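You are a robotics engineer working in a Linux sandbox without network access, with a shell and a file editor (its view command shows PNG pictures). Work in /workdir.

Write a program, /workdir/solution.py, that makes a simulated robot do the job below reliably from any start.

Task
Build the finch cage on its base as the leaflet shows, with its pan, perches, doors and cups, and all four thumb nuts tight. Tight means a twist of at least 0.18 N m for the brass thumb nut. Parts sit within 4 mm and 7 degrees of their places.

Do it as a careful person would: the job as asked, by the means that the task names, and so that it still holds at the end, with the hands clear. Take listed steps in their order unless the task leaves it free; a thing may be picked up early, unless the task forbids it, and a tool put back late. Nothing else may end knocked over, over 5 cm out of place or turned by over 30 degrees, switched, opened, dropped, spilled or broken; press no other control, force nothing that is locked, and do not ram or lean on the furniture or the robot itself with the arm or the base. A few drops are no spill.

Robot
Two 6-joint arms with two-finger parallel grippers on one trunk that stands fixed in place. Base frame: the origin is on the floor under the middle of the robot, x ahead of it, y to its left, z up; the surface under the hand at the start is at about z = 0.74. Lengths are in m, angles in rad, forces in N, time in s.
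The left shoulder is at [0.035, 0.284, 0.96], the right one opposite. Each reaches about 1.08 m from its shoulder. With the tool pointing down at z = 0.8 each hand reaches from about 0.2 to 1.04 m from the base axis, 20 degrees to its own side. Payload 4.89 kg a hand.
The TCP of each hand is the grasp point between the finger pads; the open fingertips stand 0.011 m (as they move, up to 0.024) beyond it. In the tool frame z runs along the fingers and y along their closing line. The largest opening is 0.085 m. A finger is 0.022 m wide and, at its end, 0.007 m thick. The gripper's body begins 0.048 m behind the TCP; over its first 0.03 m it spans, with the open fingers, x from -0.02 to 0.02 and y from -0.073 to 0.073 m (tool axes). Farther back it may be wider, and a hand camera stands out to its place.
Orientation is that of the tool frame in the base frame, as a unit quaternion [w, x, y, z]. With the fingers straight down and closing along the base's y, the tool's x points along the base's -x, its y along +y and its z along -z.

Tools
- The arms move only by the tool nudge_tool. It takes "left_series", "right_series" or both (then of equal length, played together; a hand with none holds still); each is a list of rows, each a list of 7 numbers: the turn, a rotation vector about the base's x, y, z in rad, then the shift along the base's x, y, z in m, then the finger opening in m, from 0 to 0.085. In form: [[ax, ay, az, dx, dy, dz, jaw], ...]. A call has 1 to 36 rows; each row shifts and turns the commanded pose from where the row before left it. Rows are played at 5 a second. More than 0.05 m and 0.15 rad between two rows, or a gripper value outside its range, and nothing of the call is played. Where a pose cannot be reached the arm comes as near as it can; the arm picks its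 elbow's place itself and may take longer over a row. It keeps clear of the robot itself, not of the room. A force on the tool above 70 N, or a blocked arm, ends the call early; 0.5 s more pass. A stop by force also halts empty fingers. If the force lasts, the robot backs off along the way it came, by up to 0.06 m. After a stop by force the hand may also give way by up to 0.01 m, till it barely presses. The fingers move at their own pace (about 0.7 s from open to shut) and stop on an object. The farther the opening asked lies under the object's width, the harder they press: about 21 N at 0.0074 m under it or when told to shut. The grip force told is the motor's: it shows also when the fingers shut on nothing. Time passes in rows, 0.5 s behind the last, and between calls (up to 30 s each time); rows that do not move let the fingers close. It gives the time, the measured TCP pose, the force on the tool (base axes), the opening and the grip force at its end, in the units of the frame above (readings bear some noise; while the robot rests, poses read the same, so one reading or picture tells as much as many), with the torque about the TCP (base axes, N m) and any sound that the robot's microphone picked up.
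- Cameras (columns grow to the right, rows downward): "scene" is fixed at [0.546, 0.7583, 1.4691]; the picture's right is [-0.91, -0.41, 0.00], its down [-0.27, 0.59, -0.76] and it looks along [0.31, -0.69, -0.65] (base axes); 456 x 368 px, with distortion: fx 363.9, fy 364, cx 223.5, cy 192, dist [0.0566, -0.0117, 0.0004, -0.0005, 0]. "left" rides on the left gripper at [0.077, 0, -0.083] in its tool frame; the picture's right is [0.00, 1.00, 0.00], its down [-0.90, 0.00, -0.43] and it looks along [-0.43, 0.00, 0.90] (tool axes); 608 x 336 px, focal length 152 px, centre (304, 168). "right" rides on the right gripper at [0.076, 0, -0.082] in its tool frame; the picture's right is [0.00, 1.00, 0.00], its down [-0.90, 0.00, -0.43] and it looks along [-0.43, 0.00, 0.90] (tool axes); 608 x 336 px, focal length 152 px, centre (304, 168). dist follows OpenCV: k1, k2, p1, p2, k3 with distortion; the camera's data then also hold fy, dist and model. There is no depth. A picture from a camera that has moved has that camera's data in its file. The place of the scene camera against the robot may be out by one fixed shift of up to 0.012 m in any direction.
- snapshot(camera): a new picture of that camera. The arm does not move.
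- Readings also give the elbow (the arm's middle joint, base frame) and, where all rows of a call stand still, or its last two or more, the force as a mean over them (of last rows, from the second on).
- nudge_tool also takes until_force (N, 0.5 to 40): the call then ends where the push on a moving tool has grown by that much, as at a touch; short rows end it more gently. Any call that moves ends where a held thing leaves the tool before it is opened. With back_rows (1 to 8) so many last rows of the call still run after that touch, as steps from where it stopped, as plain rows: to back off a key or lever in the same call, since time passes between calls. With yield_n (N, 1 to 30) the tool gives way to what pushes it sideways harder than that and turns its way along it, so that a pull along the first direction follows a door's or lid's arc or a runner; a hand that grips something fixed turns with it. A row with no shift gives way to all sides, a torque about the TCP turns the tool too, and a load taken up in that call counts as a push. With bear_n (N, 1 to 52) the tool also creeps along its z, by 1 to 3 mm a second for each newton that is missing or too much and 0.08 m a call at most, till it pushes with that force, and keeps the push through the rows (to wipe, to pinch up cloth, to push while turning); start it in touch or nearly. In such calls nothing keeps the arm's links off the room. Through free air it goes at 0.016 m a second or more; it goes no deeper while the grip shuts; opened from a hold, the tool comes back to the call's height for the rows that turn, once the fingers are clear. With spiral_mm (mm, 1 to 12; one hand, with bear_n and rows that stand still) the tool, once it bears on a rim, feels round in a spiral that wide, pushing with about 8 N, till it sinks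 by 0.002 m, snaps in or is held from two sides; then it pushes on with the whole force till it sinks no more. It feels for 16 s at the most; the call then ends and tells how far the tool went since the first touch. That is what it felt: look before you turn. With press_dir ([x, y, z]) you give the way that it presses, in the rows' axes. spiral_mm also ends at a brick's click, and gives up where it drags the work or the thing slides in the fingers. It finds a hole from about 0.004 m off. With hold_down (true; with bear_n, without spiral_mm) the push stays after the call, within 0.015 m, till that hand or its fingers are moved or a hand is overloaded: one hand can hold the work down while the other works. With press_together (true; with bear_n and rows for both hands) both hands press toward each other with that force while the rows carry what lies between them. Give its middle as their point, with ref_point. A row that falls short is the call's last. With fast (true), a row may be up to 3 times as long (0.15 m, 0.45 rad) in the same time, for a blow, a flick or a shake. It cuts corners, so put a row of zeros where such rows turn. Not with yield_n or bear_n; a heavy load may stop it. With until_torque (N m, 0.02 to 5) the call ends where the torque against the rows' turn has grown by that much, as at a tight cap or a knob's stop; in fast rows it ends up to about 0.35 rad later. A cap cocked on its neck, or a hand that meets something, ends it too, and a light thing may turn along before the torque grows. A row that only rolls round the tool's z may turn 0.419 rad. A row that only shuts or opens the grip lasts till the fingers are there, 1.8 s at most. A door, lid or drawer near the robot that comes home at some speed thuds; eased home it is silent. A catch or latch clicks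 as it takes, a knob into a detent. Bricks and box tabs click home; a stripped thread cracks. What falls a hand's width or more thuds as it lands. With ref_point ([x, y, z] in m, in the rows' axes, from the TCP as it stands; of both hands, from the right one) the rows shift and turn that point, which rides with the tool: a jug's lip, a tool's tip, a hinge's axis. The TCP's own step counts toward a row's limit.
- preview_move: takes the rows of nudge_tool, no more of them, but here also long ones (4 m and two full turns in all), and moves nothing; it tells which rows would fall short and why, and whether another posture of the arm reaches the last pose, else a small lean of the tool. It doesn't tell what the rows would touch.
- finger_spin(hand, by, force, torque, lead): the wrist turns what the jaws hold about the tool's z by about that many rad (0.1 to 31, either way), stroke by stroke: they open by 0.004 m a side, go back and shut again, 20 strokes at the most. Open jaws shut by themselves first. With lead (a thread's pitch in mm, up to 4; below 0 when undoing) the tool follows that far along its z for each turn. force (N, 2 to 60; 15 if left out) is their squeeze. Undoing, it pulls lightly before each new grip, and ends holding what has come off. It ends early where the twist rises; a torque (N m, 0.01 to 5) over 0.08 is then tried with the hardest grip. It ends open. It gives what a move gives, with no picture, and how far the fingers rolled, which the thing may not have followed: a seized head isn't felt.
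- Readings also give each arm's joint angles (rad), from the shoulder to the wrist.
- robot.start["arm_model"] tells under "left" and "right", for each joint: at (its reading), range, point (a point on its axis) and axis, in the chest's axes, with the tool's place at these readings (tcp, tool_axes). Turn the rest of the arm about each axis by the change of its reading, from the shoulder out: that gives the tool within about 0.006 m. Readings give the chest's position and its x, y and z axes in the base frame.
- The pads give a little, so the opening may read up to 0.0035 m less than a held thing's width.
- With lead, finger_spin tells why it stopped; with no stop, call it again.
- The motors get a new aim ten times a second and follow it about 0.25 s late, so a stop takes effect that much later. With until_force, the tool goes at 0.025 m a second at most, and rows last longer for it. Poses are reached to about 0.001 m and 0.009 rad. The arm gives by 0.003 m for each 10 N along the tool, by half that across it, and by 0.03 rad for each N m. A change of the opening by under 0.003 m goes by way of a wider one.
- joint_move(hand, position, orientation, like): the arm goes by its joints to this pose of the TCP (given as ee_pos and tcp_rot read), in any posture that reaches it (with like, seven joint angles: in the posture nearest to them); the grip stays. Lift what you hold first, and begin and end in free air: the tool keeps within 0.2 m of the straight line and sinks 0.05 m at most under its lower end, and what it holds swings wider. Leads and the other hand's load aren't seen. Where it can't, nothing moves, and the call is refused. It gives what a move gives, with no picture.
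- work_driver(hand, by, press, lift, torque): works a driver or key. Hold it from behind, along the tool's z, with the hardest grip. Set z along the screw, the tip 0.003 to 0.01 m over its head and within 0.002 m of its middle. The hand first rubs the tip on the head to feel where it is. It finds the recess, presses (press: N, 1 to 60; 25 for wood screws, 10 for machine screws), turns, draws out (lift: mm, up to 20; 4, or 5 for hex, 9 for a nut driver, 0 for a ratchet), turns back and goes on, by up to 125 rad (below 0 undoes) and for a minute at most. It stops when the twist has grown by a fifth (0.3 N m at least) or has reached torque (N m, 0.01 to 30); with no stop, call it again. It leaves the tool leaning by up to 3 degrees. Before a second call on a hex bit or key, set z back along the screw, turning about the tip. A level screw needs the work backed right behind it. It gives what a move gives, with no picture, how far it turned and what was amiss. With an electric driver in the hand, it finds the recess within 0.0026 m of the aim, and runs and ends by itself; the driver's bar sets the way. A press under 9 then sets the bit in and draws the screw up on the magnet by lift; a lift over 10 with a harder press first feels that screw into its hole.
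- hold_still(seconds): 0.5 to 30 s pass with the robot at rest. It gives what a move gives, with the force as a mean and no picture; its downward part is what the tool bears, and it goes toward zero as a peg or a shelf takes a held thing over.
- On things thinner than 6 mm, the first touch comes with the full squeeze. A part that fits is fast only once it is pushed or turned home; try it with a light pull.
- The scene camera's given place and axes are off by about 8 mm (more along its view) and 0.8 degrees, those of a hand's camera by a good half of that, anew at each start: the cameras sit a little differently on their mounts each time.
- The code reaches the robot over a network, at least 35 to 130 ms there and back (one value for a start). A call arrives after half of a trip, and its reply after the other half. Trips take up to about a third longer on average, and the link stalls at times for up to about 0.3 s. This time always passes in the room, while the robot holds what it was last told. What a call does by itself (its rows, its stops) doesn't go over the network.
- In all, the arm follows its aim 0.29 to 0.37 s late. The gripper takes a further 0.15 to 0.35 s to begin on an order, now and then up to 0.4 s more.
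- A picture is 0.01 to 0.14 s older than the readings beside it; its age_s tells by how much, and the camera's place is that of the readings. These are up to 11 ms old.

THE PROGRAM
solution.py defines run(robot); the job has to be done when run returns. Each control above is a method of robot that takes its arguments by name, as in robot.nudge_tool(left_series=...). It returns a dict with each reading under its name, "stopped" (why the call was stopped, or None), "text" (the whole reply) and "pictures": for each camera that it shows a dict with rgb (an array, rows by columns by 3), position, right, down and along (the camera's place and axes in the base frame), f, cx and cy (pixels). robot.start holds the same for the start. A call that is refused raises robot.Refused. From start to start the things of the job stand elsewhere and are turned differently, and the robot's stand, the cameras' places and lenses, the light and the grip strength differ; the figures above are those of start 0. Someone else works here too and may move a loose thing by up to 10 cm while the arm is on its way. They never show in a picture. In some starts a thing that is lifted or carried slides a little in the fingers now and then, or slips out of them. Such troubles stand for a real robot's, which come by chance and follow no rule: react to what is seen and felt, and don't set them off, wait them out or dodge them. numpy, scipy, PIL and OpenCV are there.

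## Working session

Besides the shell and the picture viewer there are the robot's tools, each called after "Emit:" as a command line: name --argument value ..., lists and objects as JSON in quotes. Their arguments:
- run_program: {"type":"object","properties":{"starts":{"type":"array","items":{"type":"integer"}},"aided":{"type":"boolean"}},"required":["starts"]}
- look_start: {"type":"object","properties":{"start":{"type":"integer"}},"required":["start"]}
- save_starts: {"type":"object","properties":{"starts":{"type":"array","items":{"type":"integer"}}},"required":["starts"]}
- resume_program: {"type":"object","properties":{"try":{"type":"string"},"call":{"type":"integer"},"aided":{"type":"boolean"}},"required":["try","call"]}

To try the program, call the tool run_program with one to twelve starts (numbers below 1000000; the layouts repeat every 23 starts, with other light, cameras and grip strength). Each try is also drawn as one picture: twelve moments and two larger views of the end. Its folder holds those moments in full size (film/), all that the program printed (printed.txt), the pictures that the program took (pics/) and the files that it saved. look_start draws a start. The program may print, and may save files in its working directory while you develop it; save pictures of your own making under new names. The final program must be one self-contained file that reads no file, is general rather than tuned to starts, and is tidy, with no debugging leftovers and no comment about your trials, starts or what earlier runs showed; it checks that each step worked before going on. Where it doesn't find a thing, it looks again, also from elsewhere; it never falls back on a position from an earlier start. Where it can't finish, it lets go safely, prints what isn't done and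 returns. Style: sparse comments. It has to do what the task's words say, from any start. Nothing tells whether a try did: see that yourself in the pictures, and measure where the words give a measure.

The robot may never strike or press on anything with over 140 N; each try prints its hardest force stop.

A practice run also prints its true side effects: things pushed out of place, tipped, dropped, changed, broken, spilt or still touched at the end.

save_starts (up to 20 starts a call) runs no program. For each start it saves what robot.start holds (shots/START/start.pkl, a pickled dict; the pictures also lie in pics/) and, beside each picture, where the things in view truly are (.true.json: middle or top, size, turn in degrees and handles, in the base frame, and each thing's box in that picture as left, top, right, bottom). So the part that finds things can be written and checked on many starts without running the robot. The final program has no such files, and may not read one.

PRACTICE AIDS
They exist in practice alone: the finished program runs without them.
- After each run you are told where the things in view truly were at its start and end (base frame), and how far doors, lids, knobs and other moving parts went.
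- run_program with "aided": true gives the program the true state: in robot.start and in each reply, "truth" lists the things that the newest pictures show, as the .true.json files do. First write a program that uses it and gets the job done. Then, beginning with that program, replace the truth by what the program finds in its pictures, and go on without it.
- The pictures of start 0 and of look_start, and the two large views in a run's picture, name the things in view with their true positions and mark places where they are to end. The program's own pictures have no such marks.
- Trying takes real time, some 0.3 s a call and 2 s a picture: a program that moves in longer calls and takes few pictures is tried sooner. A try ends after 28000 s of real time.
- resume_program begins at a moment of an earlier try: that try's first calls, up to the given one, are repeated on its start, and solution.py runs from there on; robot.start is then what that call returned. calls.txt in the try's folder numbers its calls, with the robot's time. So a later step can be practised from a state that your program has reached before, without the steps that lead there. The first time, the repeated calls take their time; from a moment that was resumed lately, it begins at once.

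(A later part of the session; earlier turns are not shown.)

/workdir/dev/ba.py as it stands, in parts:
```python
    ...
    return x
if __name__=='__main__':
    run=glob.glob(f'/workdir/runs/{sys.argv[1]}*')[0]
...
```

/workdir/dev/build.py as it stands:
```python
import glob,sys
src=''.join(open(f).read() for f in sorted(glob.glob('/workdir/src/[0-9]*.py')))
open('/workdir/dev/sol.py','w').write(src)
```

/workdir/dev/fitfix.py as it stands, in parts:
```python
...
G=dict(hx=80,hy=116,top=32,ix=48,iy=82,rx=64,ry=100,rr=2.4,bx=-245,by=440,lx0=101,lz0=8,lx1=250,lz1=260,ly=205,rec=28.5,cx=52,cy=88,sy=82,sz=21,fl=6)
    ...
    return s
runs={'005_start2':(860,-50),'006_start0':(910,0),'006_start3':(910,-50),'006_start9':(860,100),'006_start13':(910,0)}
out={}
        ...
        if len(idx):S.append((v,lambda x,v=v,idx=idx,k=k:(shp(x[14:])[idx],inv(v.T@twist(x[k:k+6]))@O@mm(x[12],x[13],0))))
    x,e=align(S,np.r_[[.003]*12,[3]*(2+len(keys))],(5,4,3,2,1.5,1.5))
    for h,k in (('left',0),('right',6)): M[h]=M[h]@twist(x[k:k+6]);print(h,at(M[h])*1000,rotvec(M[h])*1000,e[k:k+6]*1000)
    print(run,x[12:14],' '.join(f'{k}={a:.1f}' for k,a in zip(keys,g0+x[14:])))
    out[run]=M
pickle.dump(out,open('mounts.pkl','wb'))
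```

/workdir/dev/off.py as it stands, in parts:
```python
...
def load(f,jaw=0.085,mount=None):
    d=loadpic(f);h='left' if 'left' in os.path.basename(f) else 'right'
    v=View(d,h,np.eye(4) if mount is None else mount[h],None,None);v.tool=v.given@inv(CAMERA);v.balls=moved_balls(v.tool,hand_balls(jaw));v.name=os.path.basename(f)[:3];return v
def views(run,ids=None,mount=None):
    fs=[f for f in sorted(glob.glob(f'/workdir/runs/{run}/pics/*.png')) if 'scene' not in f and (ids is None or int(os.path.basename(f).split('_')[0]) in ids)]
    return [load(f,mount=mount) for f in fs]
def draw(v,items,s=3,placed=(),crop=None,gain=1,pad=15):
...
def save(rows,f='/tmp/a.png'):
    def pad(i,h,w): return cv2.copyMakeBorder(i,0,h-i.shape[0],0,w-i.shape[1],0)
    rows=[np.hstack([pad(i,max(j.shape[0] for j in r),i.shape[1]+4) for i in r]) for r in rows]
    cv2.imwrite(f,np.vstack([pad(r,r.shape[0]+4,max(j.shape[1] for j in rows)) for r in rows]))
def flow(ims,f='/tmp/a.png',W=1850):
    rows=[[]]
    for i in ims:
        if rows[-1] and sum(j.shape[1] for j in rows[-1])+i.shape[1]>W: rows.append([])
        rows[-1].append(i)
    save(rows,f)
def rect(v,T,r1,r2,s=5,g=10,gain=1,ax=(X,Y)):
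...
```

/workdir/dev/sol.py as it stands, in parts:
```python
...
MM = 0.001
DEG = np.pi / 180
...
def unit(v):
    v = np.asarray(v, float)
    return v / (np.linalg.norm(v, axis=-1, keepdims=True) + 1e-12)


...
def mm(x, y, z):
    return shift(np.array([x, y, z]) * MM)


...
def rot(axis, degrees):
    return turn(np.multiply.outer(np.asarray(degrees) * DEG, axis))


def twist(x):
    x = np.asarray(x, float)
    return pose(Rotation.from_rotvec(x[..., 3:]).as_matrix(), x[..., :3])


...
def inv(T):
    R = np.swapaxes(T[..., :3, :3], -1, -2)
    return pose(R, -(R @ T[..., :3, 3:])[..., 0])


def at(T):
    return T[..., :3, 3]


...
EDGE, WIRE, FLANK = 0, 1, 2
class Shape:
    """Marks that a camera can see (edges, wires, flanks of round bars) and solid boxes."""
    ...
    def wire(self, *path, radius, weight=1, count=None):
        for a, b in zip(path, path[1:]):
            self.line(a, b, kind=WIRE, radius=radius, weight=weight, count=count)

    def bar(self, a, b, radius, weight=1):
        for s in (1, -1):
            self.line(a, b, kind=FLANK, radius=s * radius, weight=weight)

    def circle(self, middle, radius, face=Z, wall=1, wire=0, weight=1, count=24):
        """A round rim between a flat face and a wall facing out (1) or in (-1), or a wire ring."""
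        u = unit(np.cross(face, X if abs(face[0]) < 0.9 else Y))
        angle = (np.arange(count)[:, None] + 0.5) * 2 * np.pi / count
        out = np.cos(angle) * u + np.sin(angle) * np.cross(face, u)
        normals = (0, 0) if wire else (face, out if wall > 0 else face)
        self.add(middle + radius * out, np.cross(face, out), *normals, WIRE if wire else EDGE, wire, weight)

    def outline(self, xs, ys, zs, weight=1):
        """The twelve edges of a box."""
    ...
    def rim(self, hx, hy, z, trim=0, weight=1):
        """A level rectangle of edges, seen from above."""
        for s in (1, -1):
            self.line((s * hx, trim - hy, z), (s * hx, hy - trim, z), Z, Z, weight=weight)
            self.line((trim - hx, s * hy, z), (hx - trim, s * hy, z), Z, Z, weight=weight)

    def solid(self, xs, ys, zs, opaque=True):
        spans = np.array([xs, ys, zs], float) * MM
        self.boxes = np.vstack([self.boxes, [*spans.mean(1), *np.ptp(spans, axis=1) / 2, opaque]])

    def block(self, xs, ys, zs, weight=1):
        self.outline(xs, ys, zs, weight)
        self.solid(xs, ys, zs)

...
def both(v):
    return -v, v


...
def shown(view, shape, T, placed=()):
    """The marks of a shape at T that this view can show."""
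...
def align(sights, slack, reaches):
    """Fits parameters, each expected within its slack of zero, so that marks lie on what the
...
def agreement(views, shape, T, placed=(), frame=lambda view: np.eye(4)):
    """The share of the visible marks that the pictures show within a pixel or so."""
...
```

```bash
cd /workdir/dev; sed -i 's/^G=dict.*/G=dict(hx=83,hy=118,top=33,ix=48,iy=83,rx=65,ry=100,rr=2.4,bx=-245,by=440,lx0=99.6,lz0=6.2,lx1=249.6,lz1=265.7,ly=210,rec=29,cx=53,cy=89,sy=83,sz=23,fl=6)/; s/\[3\]\*(2+len(keys))/[0.1]*2,[0.5]*len(keys)/; s/^runs={/runs={/; s/,.006_start3.:(910,-50)//' fitfix.py; python3 fitfix.py | grep -E "^(00|left|right)" | cut -c1-260
cat > fitp.py <<'E'
from off import *
M=pickle.load(open('mounts.pkl','rb'))['005_start2']
V={int(v.name):v for v in views('005_start2',mount=M) if v.name!='000'}
O=mm(860,-50,752)
def fitshape(mk,G,T,ids,slack=(3,3,3,3,3,3),gs=1.5,reaches=(4,3,2,1.5,1.5),placed=(),V=V):
    keys=list(G);g0=np.array([G[k] for k in keys],float);cache={}
    def shp(x):
        k=x.tobytes()
        if k not in cache: cache[k]=mk(**dict(zip(keys,g0+x))).marks
        return cache[k]
    s0=mk(**G);s0.marks[:,15]=np.arange(len(s0.marks));S=[]
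    for i in ids:
        v=V[i];idx=shown(v,s0,T,placed)[:,15].astype(int)
        if len(idx):S.append((v,lambda x,v=v,idx=idx:(shp(x[6:])[idx],inv(v.T)@T@twist(x[:6]))))
    x,e=align(S,np.r_[np.array(slack)*np.repeat([MM,DEG],3),[gs]*len(keys)],reaches)
    T=T@twist(x[:6]);s=mk(**dict(zip(keys,g0+x[6:])))
    print(at(inv(O)@T)*1000,Rotation.from_matrix(T[:3,:3]).as_euler('ZXY',True),' '.join(f'{k}={a:.1f}' for k,a in zip(keys,g0+x[6:])),'agree %.2f'%agreement([V[i] for i in ids],s,T))
    return s,T
def frame(w,h):
    s=Shape();a=w/2-1.5;s.wire((-a,0,1.5),(a,0,1.5),(a,0,h-1.5),(-a,0,h-1.5),(-a,0,1.5),radius=1.5,count=20);return s
sF,TF=fitshape(lambda w:frame(w,138),dict(w=188),O@mm(94,333,0)@rot(Z,90)@rot(X,-3),[10,12,15,17])
sB,TB=fitshape(lambda w:frame(w,138),dict(w=188),O@mm(170,333,0)@rot(Z,-90)@rot(X,3),[10,12,15,17])
sE,TE=fitshape(frame,dict(w=118,h=138),O@mm(-131,365,0)@rot(X,-3),[19,22,27,29,45,48])
def door(w,h,kw,k0,k1,kd):
    s=frame(w,h);s.spacing=1000;s.block(both(kw),(1.5,kd),(k0,k1));return s
sD,TD=fitshape(lambda w,h:frame(w,h),dict(w=60,h=60),O@mm(-127,254,21)@rot(Z,48)@rot(X,-90)@mm(0,0,-30),[36,38,22,34],reaches=(6,4,3,2,1.5))
if __name__=='__main__':
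    A=(X,Z)
    save([[rect(V[12],TF,(-100,100),(-5,145),5,gain=1.3,ax=A),rect(V[29],TE,(-65,65),(-5,145),5,gain=1.5,ax=A)],
      [rect(V[36],TD,(-35,35),(-5,65),8,ax=A),rect(V[19],TE@mm(0,0,77),(-30,30),(-10,60),8),rect(V[17],O@mm(5,225,144),(-15,15),(-15,15),18,5)]])
E
python3 fitp.py
```

```text
left [ -0.1627   1.1432 -10.781 ] [ 0.0194  0.5233 -3.8611] [0.1165 0.1073 0.0809 0.288  0.2015 0.2024]
right [-2.8854  1.0997  6.0706] [ 6.0613  3.8875 -0.929 ] [0.1251 0.1068 0.0702 0.3351 0.2203 0.1864]
005_start2 [-0.2644  0.143 ] hx=83.2 hy=118.0 top=33.0 ix=47.2 iy=82.0 rx=65.0 ry=100.0 rr=2.4 bx=-245.1 by=439.6 lx0=99.3 lz0=5.3 lx1=250.4 lz1=265.4 ly=209.8 rec=28.7 cx=53.4 cy=88.8 sy=83.0 sz=22.8 fl=6.0
left [-0.4952 -1.3743 -2.3101] [-6.5537 -3.5874  5.137 ] [0.1433 0.2075 0.1264 0.5269 0.3241 0.2992]
right [ -1.2356   2.9725 -12.6557] [-2.7974 -3.9266  0.3452] [0.1473 0.2144 0.1404 0.557  0.3313 0.2889]
006_start0 [-0.0529 -0.0748] hx=83.2 hy=117.8 top=32.7 ix=47.4 iy=82.4 rx=65.0 ry=99.9 rr=2.4 bx=-244.8 by=439.6 lx0=99.7 lz0=5.9 lx1=249.9 lz1=265.9 ly=209.3 rec=28.6 cx=52.7 cy=89.1 sy=82.9 sz=22.9 fl=6.0
left [1.9142 1.0544 5.6711] [-1.4044 -0.71   -3.0121] [0.1413 0.2005 0.1278 0.509  0.3302 0.298 ]
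right [-1.6946  1.6607  2.4293] [ 1.4684 -7.1106 -2.2821] [0.1353 0.1934 0.1396 0.516  0.3167 0.2905]
006_start9 [-0.0044 -0.0395] hx=83.1 hy=117.8 top=33.6 ix=48.2 iy=82.8 rx=65.0 ry=100.0 rr=2.4 bx=-244.6 by=439.5 lx0=99.2 lz0=6.2 lx1=249.6 lz1=265.8 ly=209.8 rec=29.4 cx=53.1 cy=88.6 sy=82.9 sz=22.9 fl=6.0
left [ 1.7636  1.9539 -3.6848] [-4.9793 -4.9285  6.1846] [0.1376 0.2028 0.1277 0.5188 0.3069 0.2893]
right [ 0.5055  1.872  -0.5087] [ 4.4229 -1.3807 -2.2294] [0.1421 0.1967 0.1338 0.4988 0.3256 0.296 ]
006_start13 [-0.1459 -0.4082] hx=82.9 hy=117.7 top=33.6 ix=48.0 iy=82.7 rx=64.9 ry=99.9 rr=2.4 bx=-245.1 by=439.4 lx0=99.5 lz0=6.2 lx1=249.6 lz1=265.6 ly=209.8 rec=29.3 cx=53.2 cy=88.3 sy=83.1 sz=22.9 fl=6.0
[ 96.08 333.27   0.92] [90.07 -3.49 -0.07] w=187.1 agree 0.67
[168.93 335.39   0.95] [-90.11   2.61   0.15] w=185.2 agree 0.69
[-130.89  364.97    1.31] [ 0.31 -2.88 -0.  ] w=118.3 h=137.4 agree 0.68
[-104.8   234.35   21.83] [152.14 -88.51 103.53] w=60.1 h=57.7 agree 0.76
```

View /tmp/a.png

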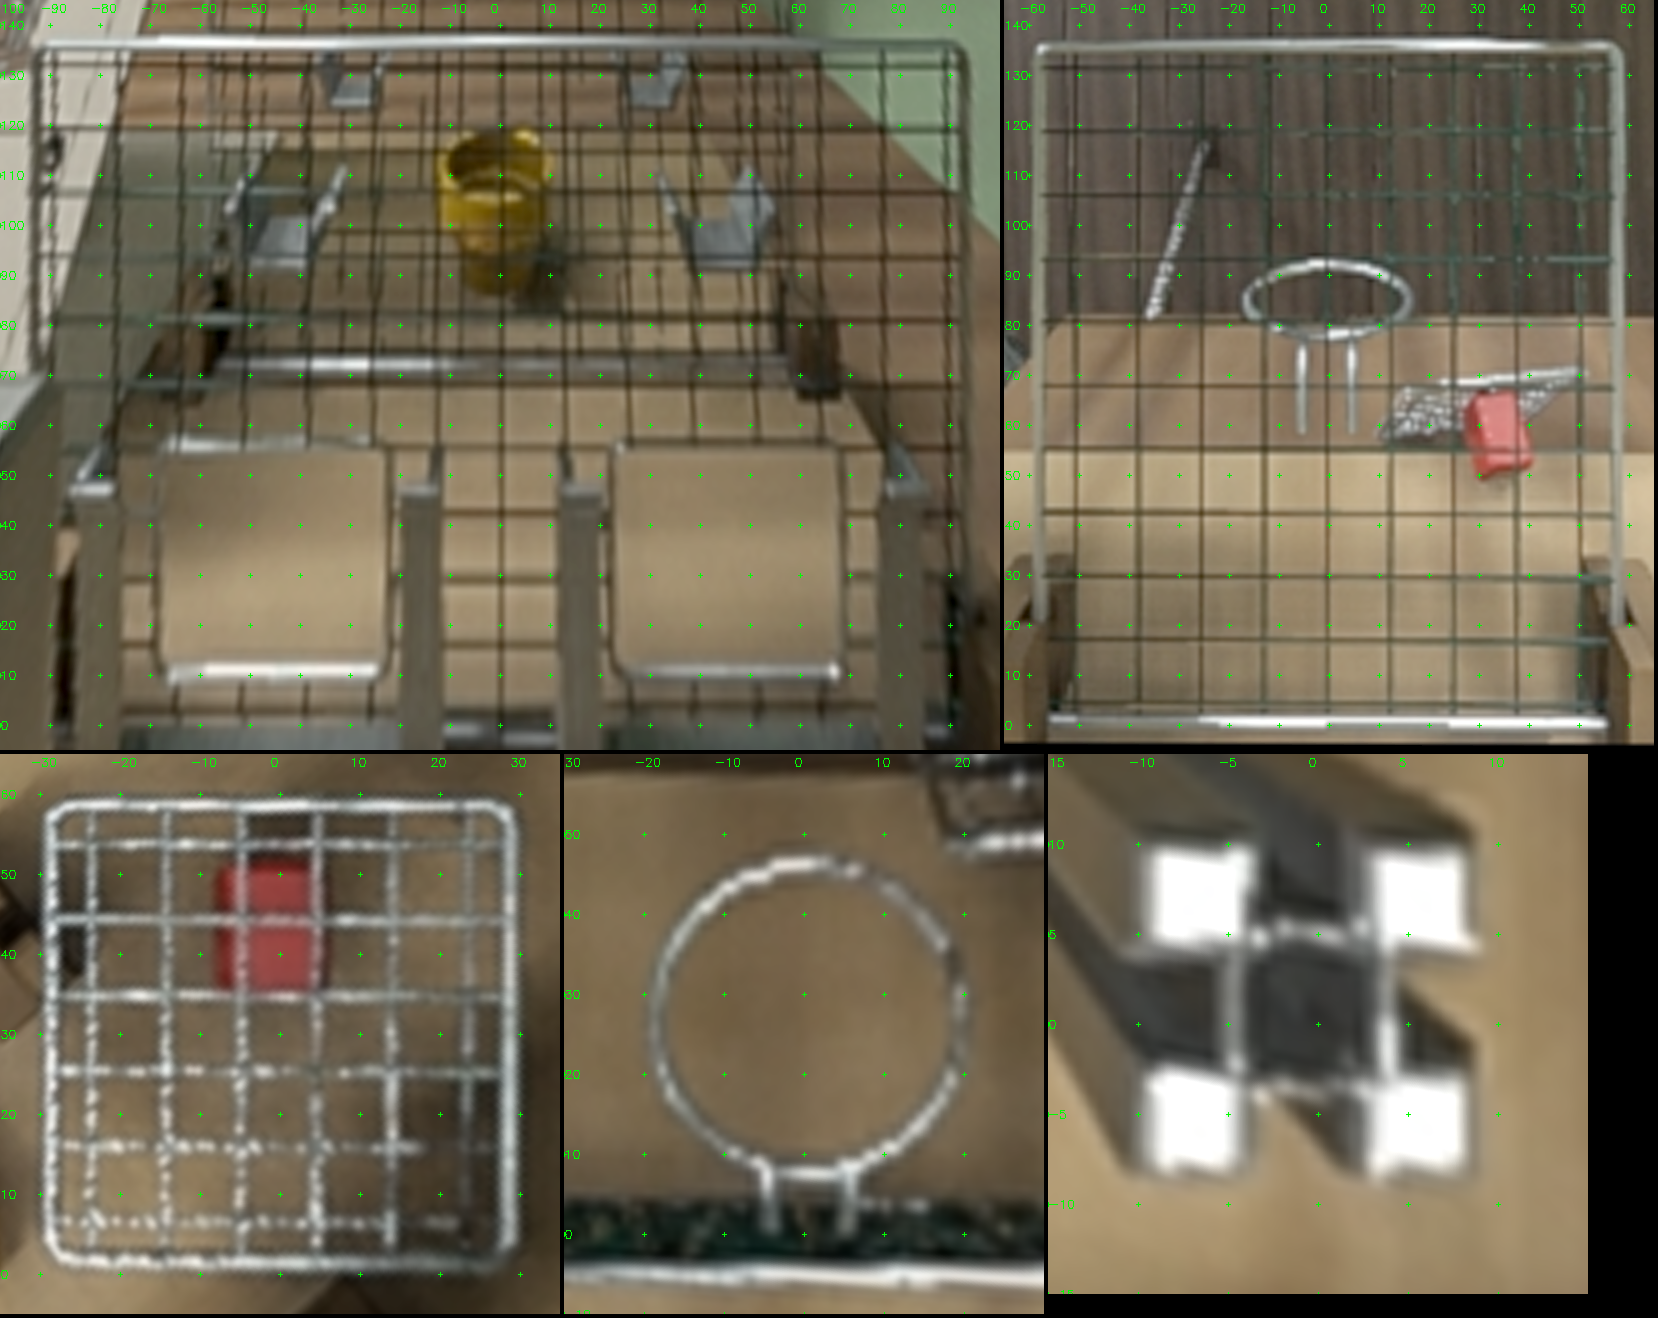

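```bash
cd /workdir/dev; cat > fitp2.py <<'E'
from fitp import *
import sol
_l=Shape.line
def line(self,a,b,n1=0,n2=0,kind=EDGE,radius=0,weight=1,count=None): _l(self,a,b,n1,n2,kind,radius,weight,count or 6)
Shape.line=line
def mesh(w,h,my=0,zmin=0):
    s=frame(w,h);n=int((w0/2-2)/12.7)
    for k in range(-n,n+1): s.wire((k*12.7,my,max(zmin,3)),(k*12.7,my,h-3),radius=.4,count=10)
    for k in range(-5,6):
        if 69+k*12.7>zmin:s.wire((-n*12.7,-my,69+k*12.7),(n*12.7,-my,69+k*12.7),radius=.4,count=2*n)
    return s
w0=118
def end(w,h,my,ry,rz,rr):
    s=mesh(w,h,my);s.circle(np.array([0,ry,rz]),rr,wire=.9);return s
sE,TE=fitshape(end,dict(w=118,h=138,my=0,ry=27,rz=78,rr=19.3),TE,[19,22,24,27,29,45,48])
sE2,TE2=fitshape(end,dict(w=118,h=138,my=0,ry=27,rz=78,rr=19.3),mm(778,-568,758)@rot(Z,176)@rot(X,-58)@mm(0,-23,-69),[77,79,82])
w0=188
def pan_(w,bx,bw,bz,bd,bt,bf,c0=0,c1=0,c2=0,c3=0,cy=0,cz=0):
    s=mesh(w,138,0,60 if c0 else 0)
    for a in both(1):
        s.outline((a*bx-bw,a*bx+bw),(-1,-bd),(bz-1,bz))
        for b in both(1): s.wire((a*bx+b*bf,-1,bt),(a*bx+b*bf,-bd,bt),radius=.5)
        if c0:
            for c in (c0,c1,c2,c3): s.line((a*c,cy,5),(a*c,cy,45),Y,Y)
            s.wire((a*c0,cy+1,cz),(a*c1,cy+1,cz),radius=.6);s.wire((a*c2,cy+1,cz),(a*c3,cy+1,cz),radius=.6)
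            s.line((a*c0,cy,0),(a*c3,cy,0),Y,Y)
    return s
g=dict(w=188,bx=45,bw=7,bz=94,bd=13,bt=106,bf=10)
sB,TB=fitshape(pan_,g,TB,[10,12,15,17])
sF,TF=fitshape(pan_,dict(g,c0=11.5,c1=19,c2=71,c3=78.5,cy=8.5,cz=55),TF,[10,12,15,17])
def door(w,h,p,kw,k0,k1,kd):
    s=Shape();a=w/2-1.2;s.wire((-a,0,31.2-h/2),(a,0,31.2-h/2),(a,0,28.8+h/2),(-a,0,28.8+h/2),(-a,0,31.2-h/2),radius=1.2,count=12)
    for k in np.arange(-2.5,3): s.wire((k*p,0,2),(k*p,0,58),radius=.5);s.wire((-28,0,30+k*p),(28,0,30+k*p),radius=.5)
    s.block(both(kw),(1,kd),(k0,k1));return s
sD,TD=fitshape(door,dict(w=60,h=60,p=9.5,kw=6,k0=36,k1=52,kd=20.5),TD,[36,38,22,34,19,24])
def cup(r1,r0,h,z1,ri):
    s=Shape();s.circle(Z*h,r1);s.circle(Z*h,ri,wall=-1);s.circle(Z*z1,r1,-Z);s.circle(Z*0,r0,-Z);s.bar((0,0,z1),(0,0,h),r1);s.bar((0,0,0),(0,0,z1-6),r0);s.solid(both(17),both(17),(z1,h-1));return s
sC,TC=fitshape(cup,dict(r1=22,r0=16,h=38,z1=22,ri=19.5),mm(875,-215,752),[86,91,93,96,84,89,70,68,58,61],slack=(2,2,.5,.01,.01,.01))
def nut(r,h,ri):
    s=Shape();s.circle(Z*h,r);s.circle(Z*h,ri,wall=-1,count=12);s.circle(Z*0,r,-Z);s.bar((0,0,0),(0,0,h),r);return s
sN,TN=fitshape(nut,dict(r=14,h=10,ri=3),O@mm(-136,193,0),[36,38,34,41],slack=(3,3,.5,.01,.01,.01),reaches=(6,4,3,2,1.5))
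def roof(hx,hy,t,ix,iy,hz,hr,hl,wl,ho):
    s=Shape();s.outline(both(hx),both(hy),(0,t));s.rim(ix,iy,t);s.bar((0,-hl,hz),(0,hl,hz),hr)
    for a in both(1):
        s.circle(np.array([0,a*hl,hz]),hr,a*Y,count=12);s.wire((0,a*wl,8),(0,a*wl,hz-5),radius=1.3)
        for b in both(1):s.circle(np.array([a*65,b*100,t]),ho,wall=-1,count=10)
    return s
sR,TR=fitshape(roof,dict(hx=76,hy=112,t=6,ix=53,iy=88,hz=41,hr=7,hl=28,wl=40,ho=3.5),mm(1062,-440,752)@rot(Z,-51),[70,73,75,82],slack=(2,2,.5,.01,.01,1))
def pan(hx,hy,h,fy,fz,ft,kw,k0,k1,kd,by):
    s=Shape();s.block((-ft,0),both(fy),(0,fz));s.block((-kd,-ft),both(kw),(k0,k1))
    for a in both(1): s.wire((0,a*hy,h),(hx-8,a*hy,h),radius=.8)
    s.wire((hx,-by,h),(hx,by,h),radius=.8);return s
sP,TP=fitshape(pan,dict(hx=124,hy=79,h=10,fy=80,fz=23,ft=2,kw=10,k0=6,k1=22,kd=20,by=72),mm(695-73+20,-50,752),[89,91,93,36,84],slack=(2,2,.2,.01,.01,1),gs=2,reaches=(6,4,3,2,1.5))
flow([draw(V[i],[(s,T)],sc,crop='auto',gain=1.3,pad=5) for i,s,T,sc in [(10,sB,TB,4),(12,sF,TF,4),(38,sD,TD,3),(93,sC,TC,6),(86,sC,TC,6),(38,sN,TN,5),(73,sR,TR,3),(91,sP,TP,3),(89,sP,TP,3)]])
for i in (63,66,68,58,61,6,8):
  v=V[i];print(i,at(inv(O)@v.T)*1000)
save([[rect(V[63],O@mm(65,100,0),(-15,15),(165,200),10,5,ax=(unit([-.5,1,0]),Z)),rect(V[58],O@mm(65,-100,0),(-15,15),(165,200),10,5,ax=(Y,Z)),rect(V[86],O@mm(-156,-265,0),(-70,70),(-5,30),6,5,ax=(Y,Z)),rect(V[36],O@mm(-160,270,16),(-45,45),(-15,15),6,5,ax=(Y,X))],
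[rect(V[93],O@mm(-83,0,0),(-130,130),(-5,40),5,5,ax=(Y,Z),gain=2),rect(V[29],O@mm(-130,355,0),(-75,75),(-5,35),4,ax=(X,Z))]],'/tmp/b.png')
E
python3 fitp2.py | tail -n +5
```

```text
[-131.06  365.03    0.22] [ 0.18 -2.87  0.04] w=118.3 h=138.5 my=0.5 ry=26.9 rz=75.6 rr=19.5 agree 0.66
[ -75.87 -447.32  -11.57] [175.86 -58.16   0.3 ] w=119.6 h=138.5 my=0.7 ry=26.8 rz=75.1 rr=19.8 agree 0.71
[169.49 333.32  -0.46] [-89.87   2.48   0.  ] w=188.4 bx=44.3 bw=6.2 bz=92.4 bd=14.0 bt=104.1 bf=9.9 agree 0.63
[ 94.77 333.39   0.77] [89.95 -2.97  0.02] w=186.2 bx=44.3 bw=6.4 bz=91.2 bd=13.6 bt=102.6 bf=10.1 c0=10.8 c1=19.1 c2=70.8 c3=79.7 cy=6.8 cz=57.9 agree 0.70
[-104.92  234.14   20.71] [150.11 -89.46 101.66] w=60.0 h=60.1 p=9.5 kw=5.8 k0=35.4 k1=52.2 kd=21.0 agree 0.70
[  13.81 -164.55    0.11] [-0. -0. -0.] r1=20.6 r0=14.1 h=35.3 z1=20.6 ri=20.5 agree 0.71
[-136.35  194.31    0.48] [ 0. -0.  0.] r=13.1 h=12.6 ri=2.5 agree 0.81
[ 201.49 -390.35    0.2 ] [-51.02   0.     0.  ] hx=75.7 hy=111.6 t=6.9 ix=53.7 iy=88.4 hz=41.6 hr=6.7 hl=28.9 wl=38.1 ho=2.9 agree 0.74
[-216.61   -0.16   -0.09] [ 0.14 -0.    0.  ] hx=123.6 hy=78.8 h=10.8 fy=79.8 fz=21.9 ft=2.8 kw=11.0 k0=4.0 k1=22.1 kd=20.8 by=72.0 agree 0.69
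63 [-24.52  -4.5  259.11]
66 [ 33.08  -2.3  148.11]
68 [-24.91  -3.09 258.01]
58 [ 21.18 -80.47 247.09]
61 [  21.58 -180.07  247.78]
6 [  4.2   80.09 252.53]
8 [  3.4  180.6  251.03]
```

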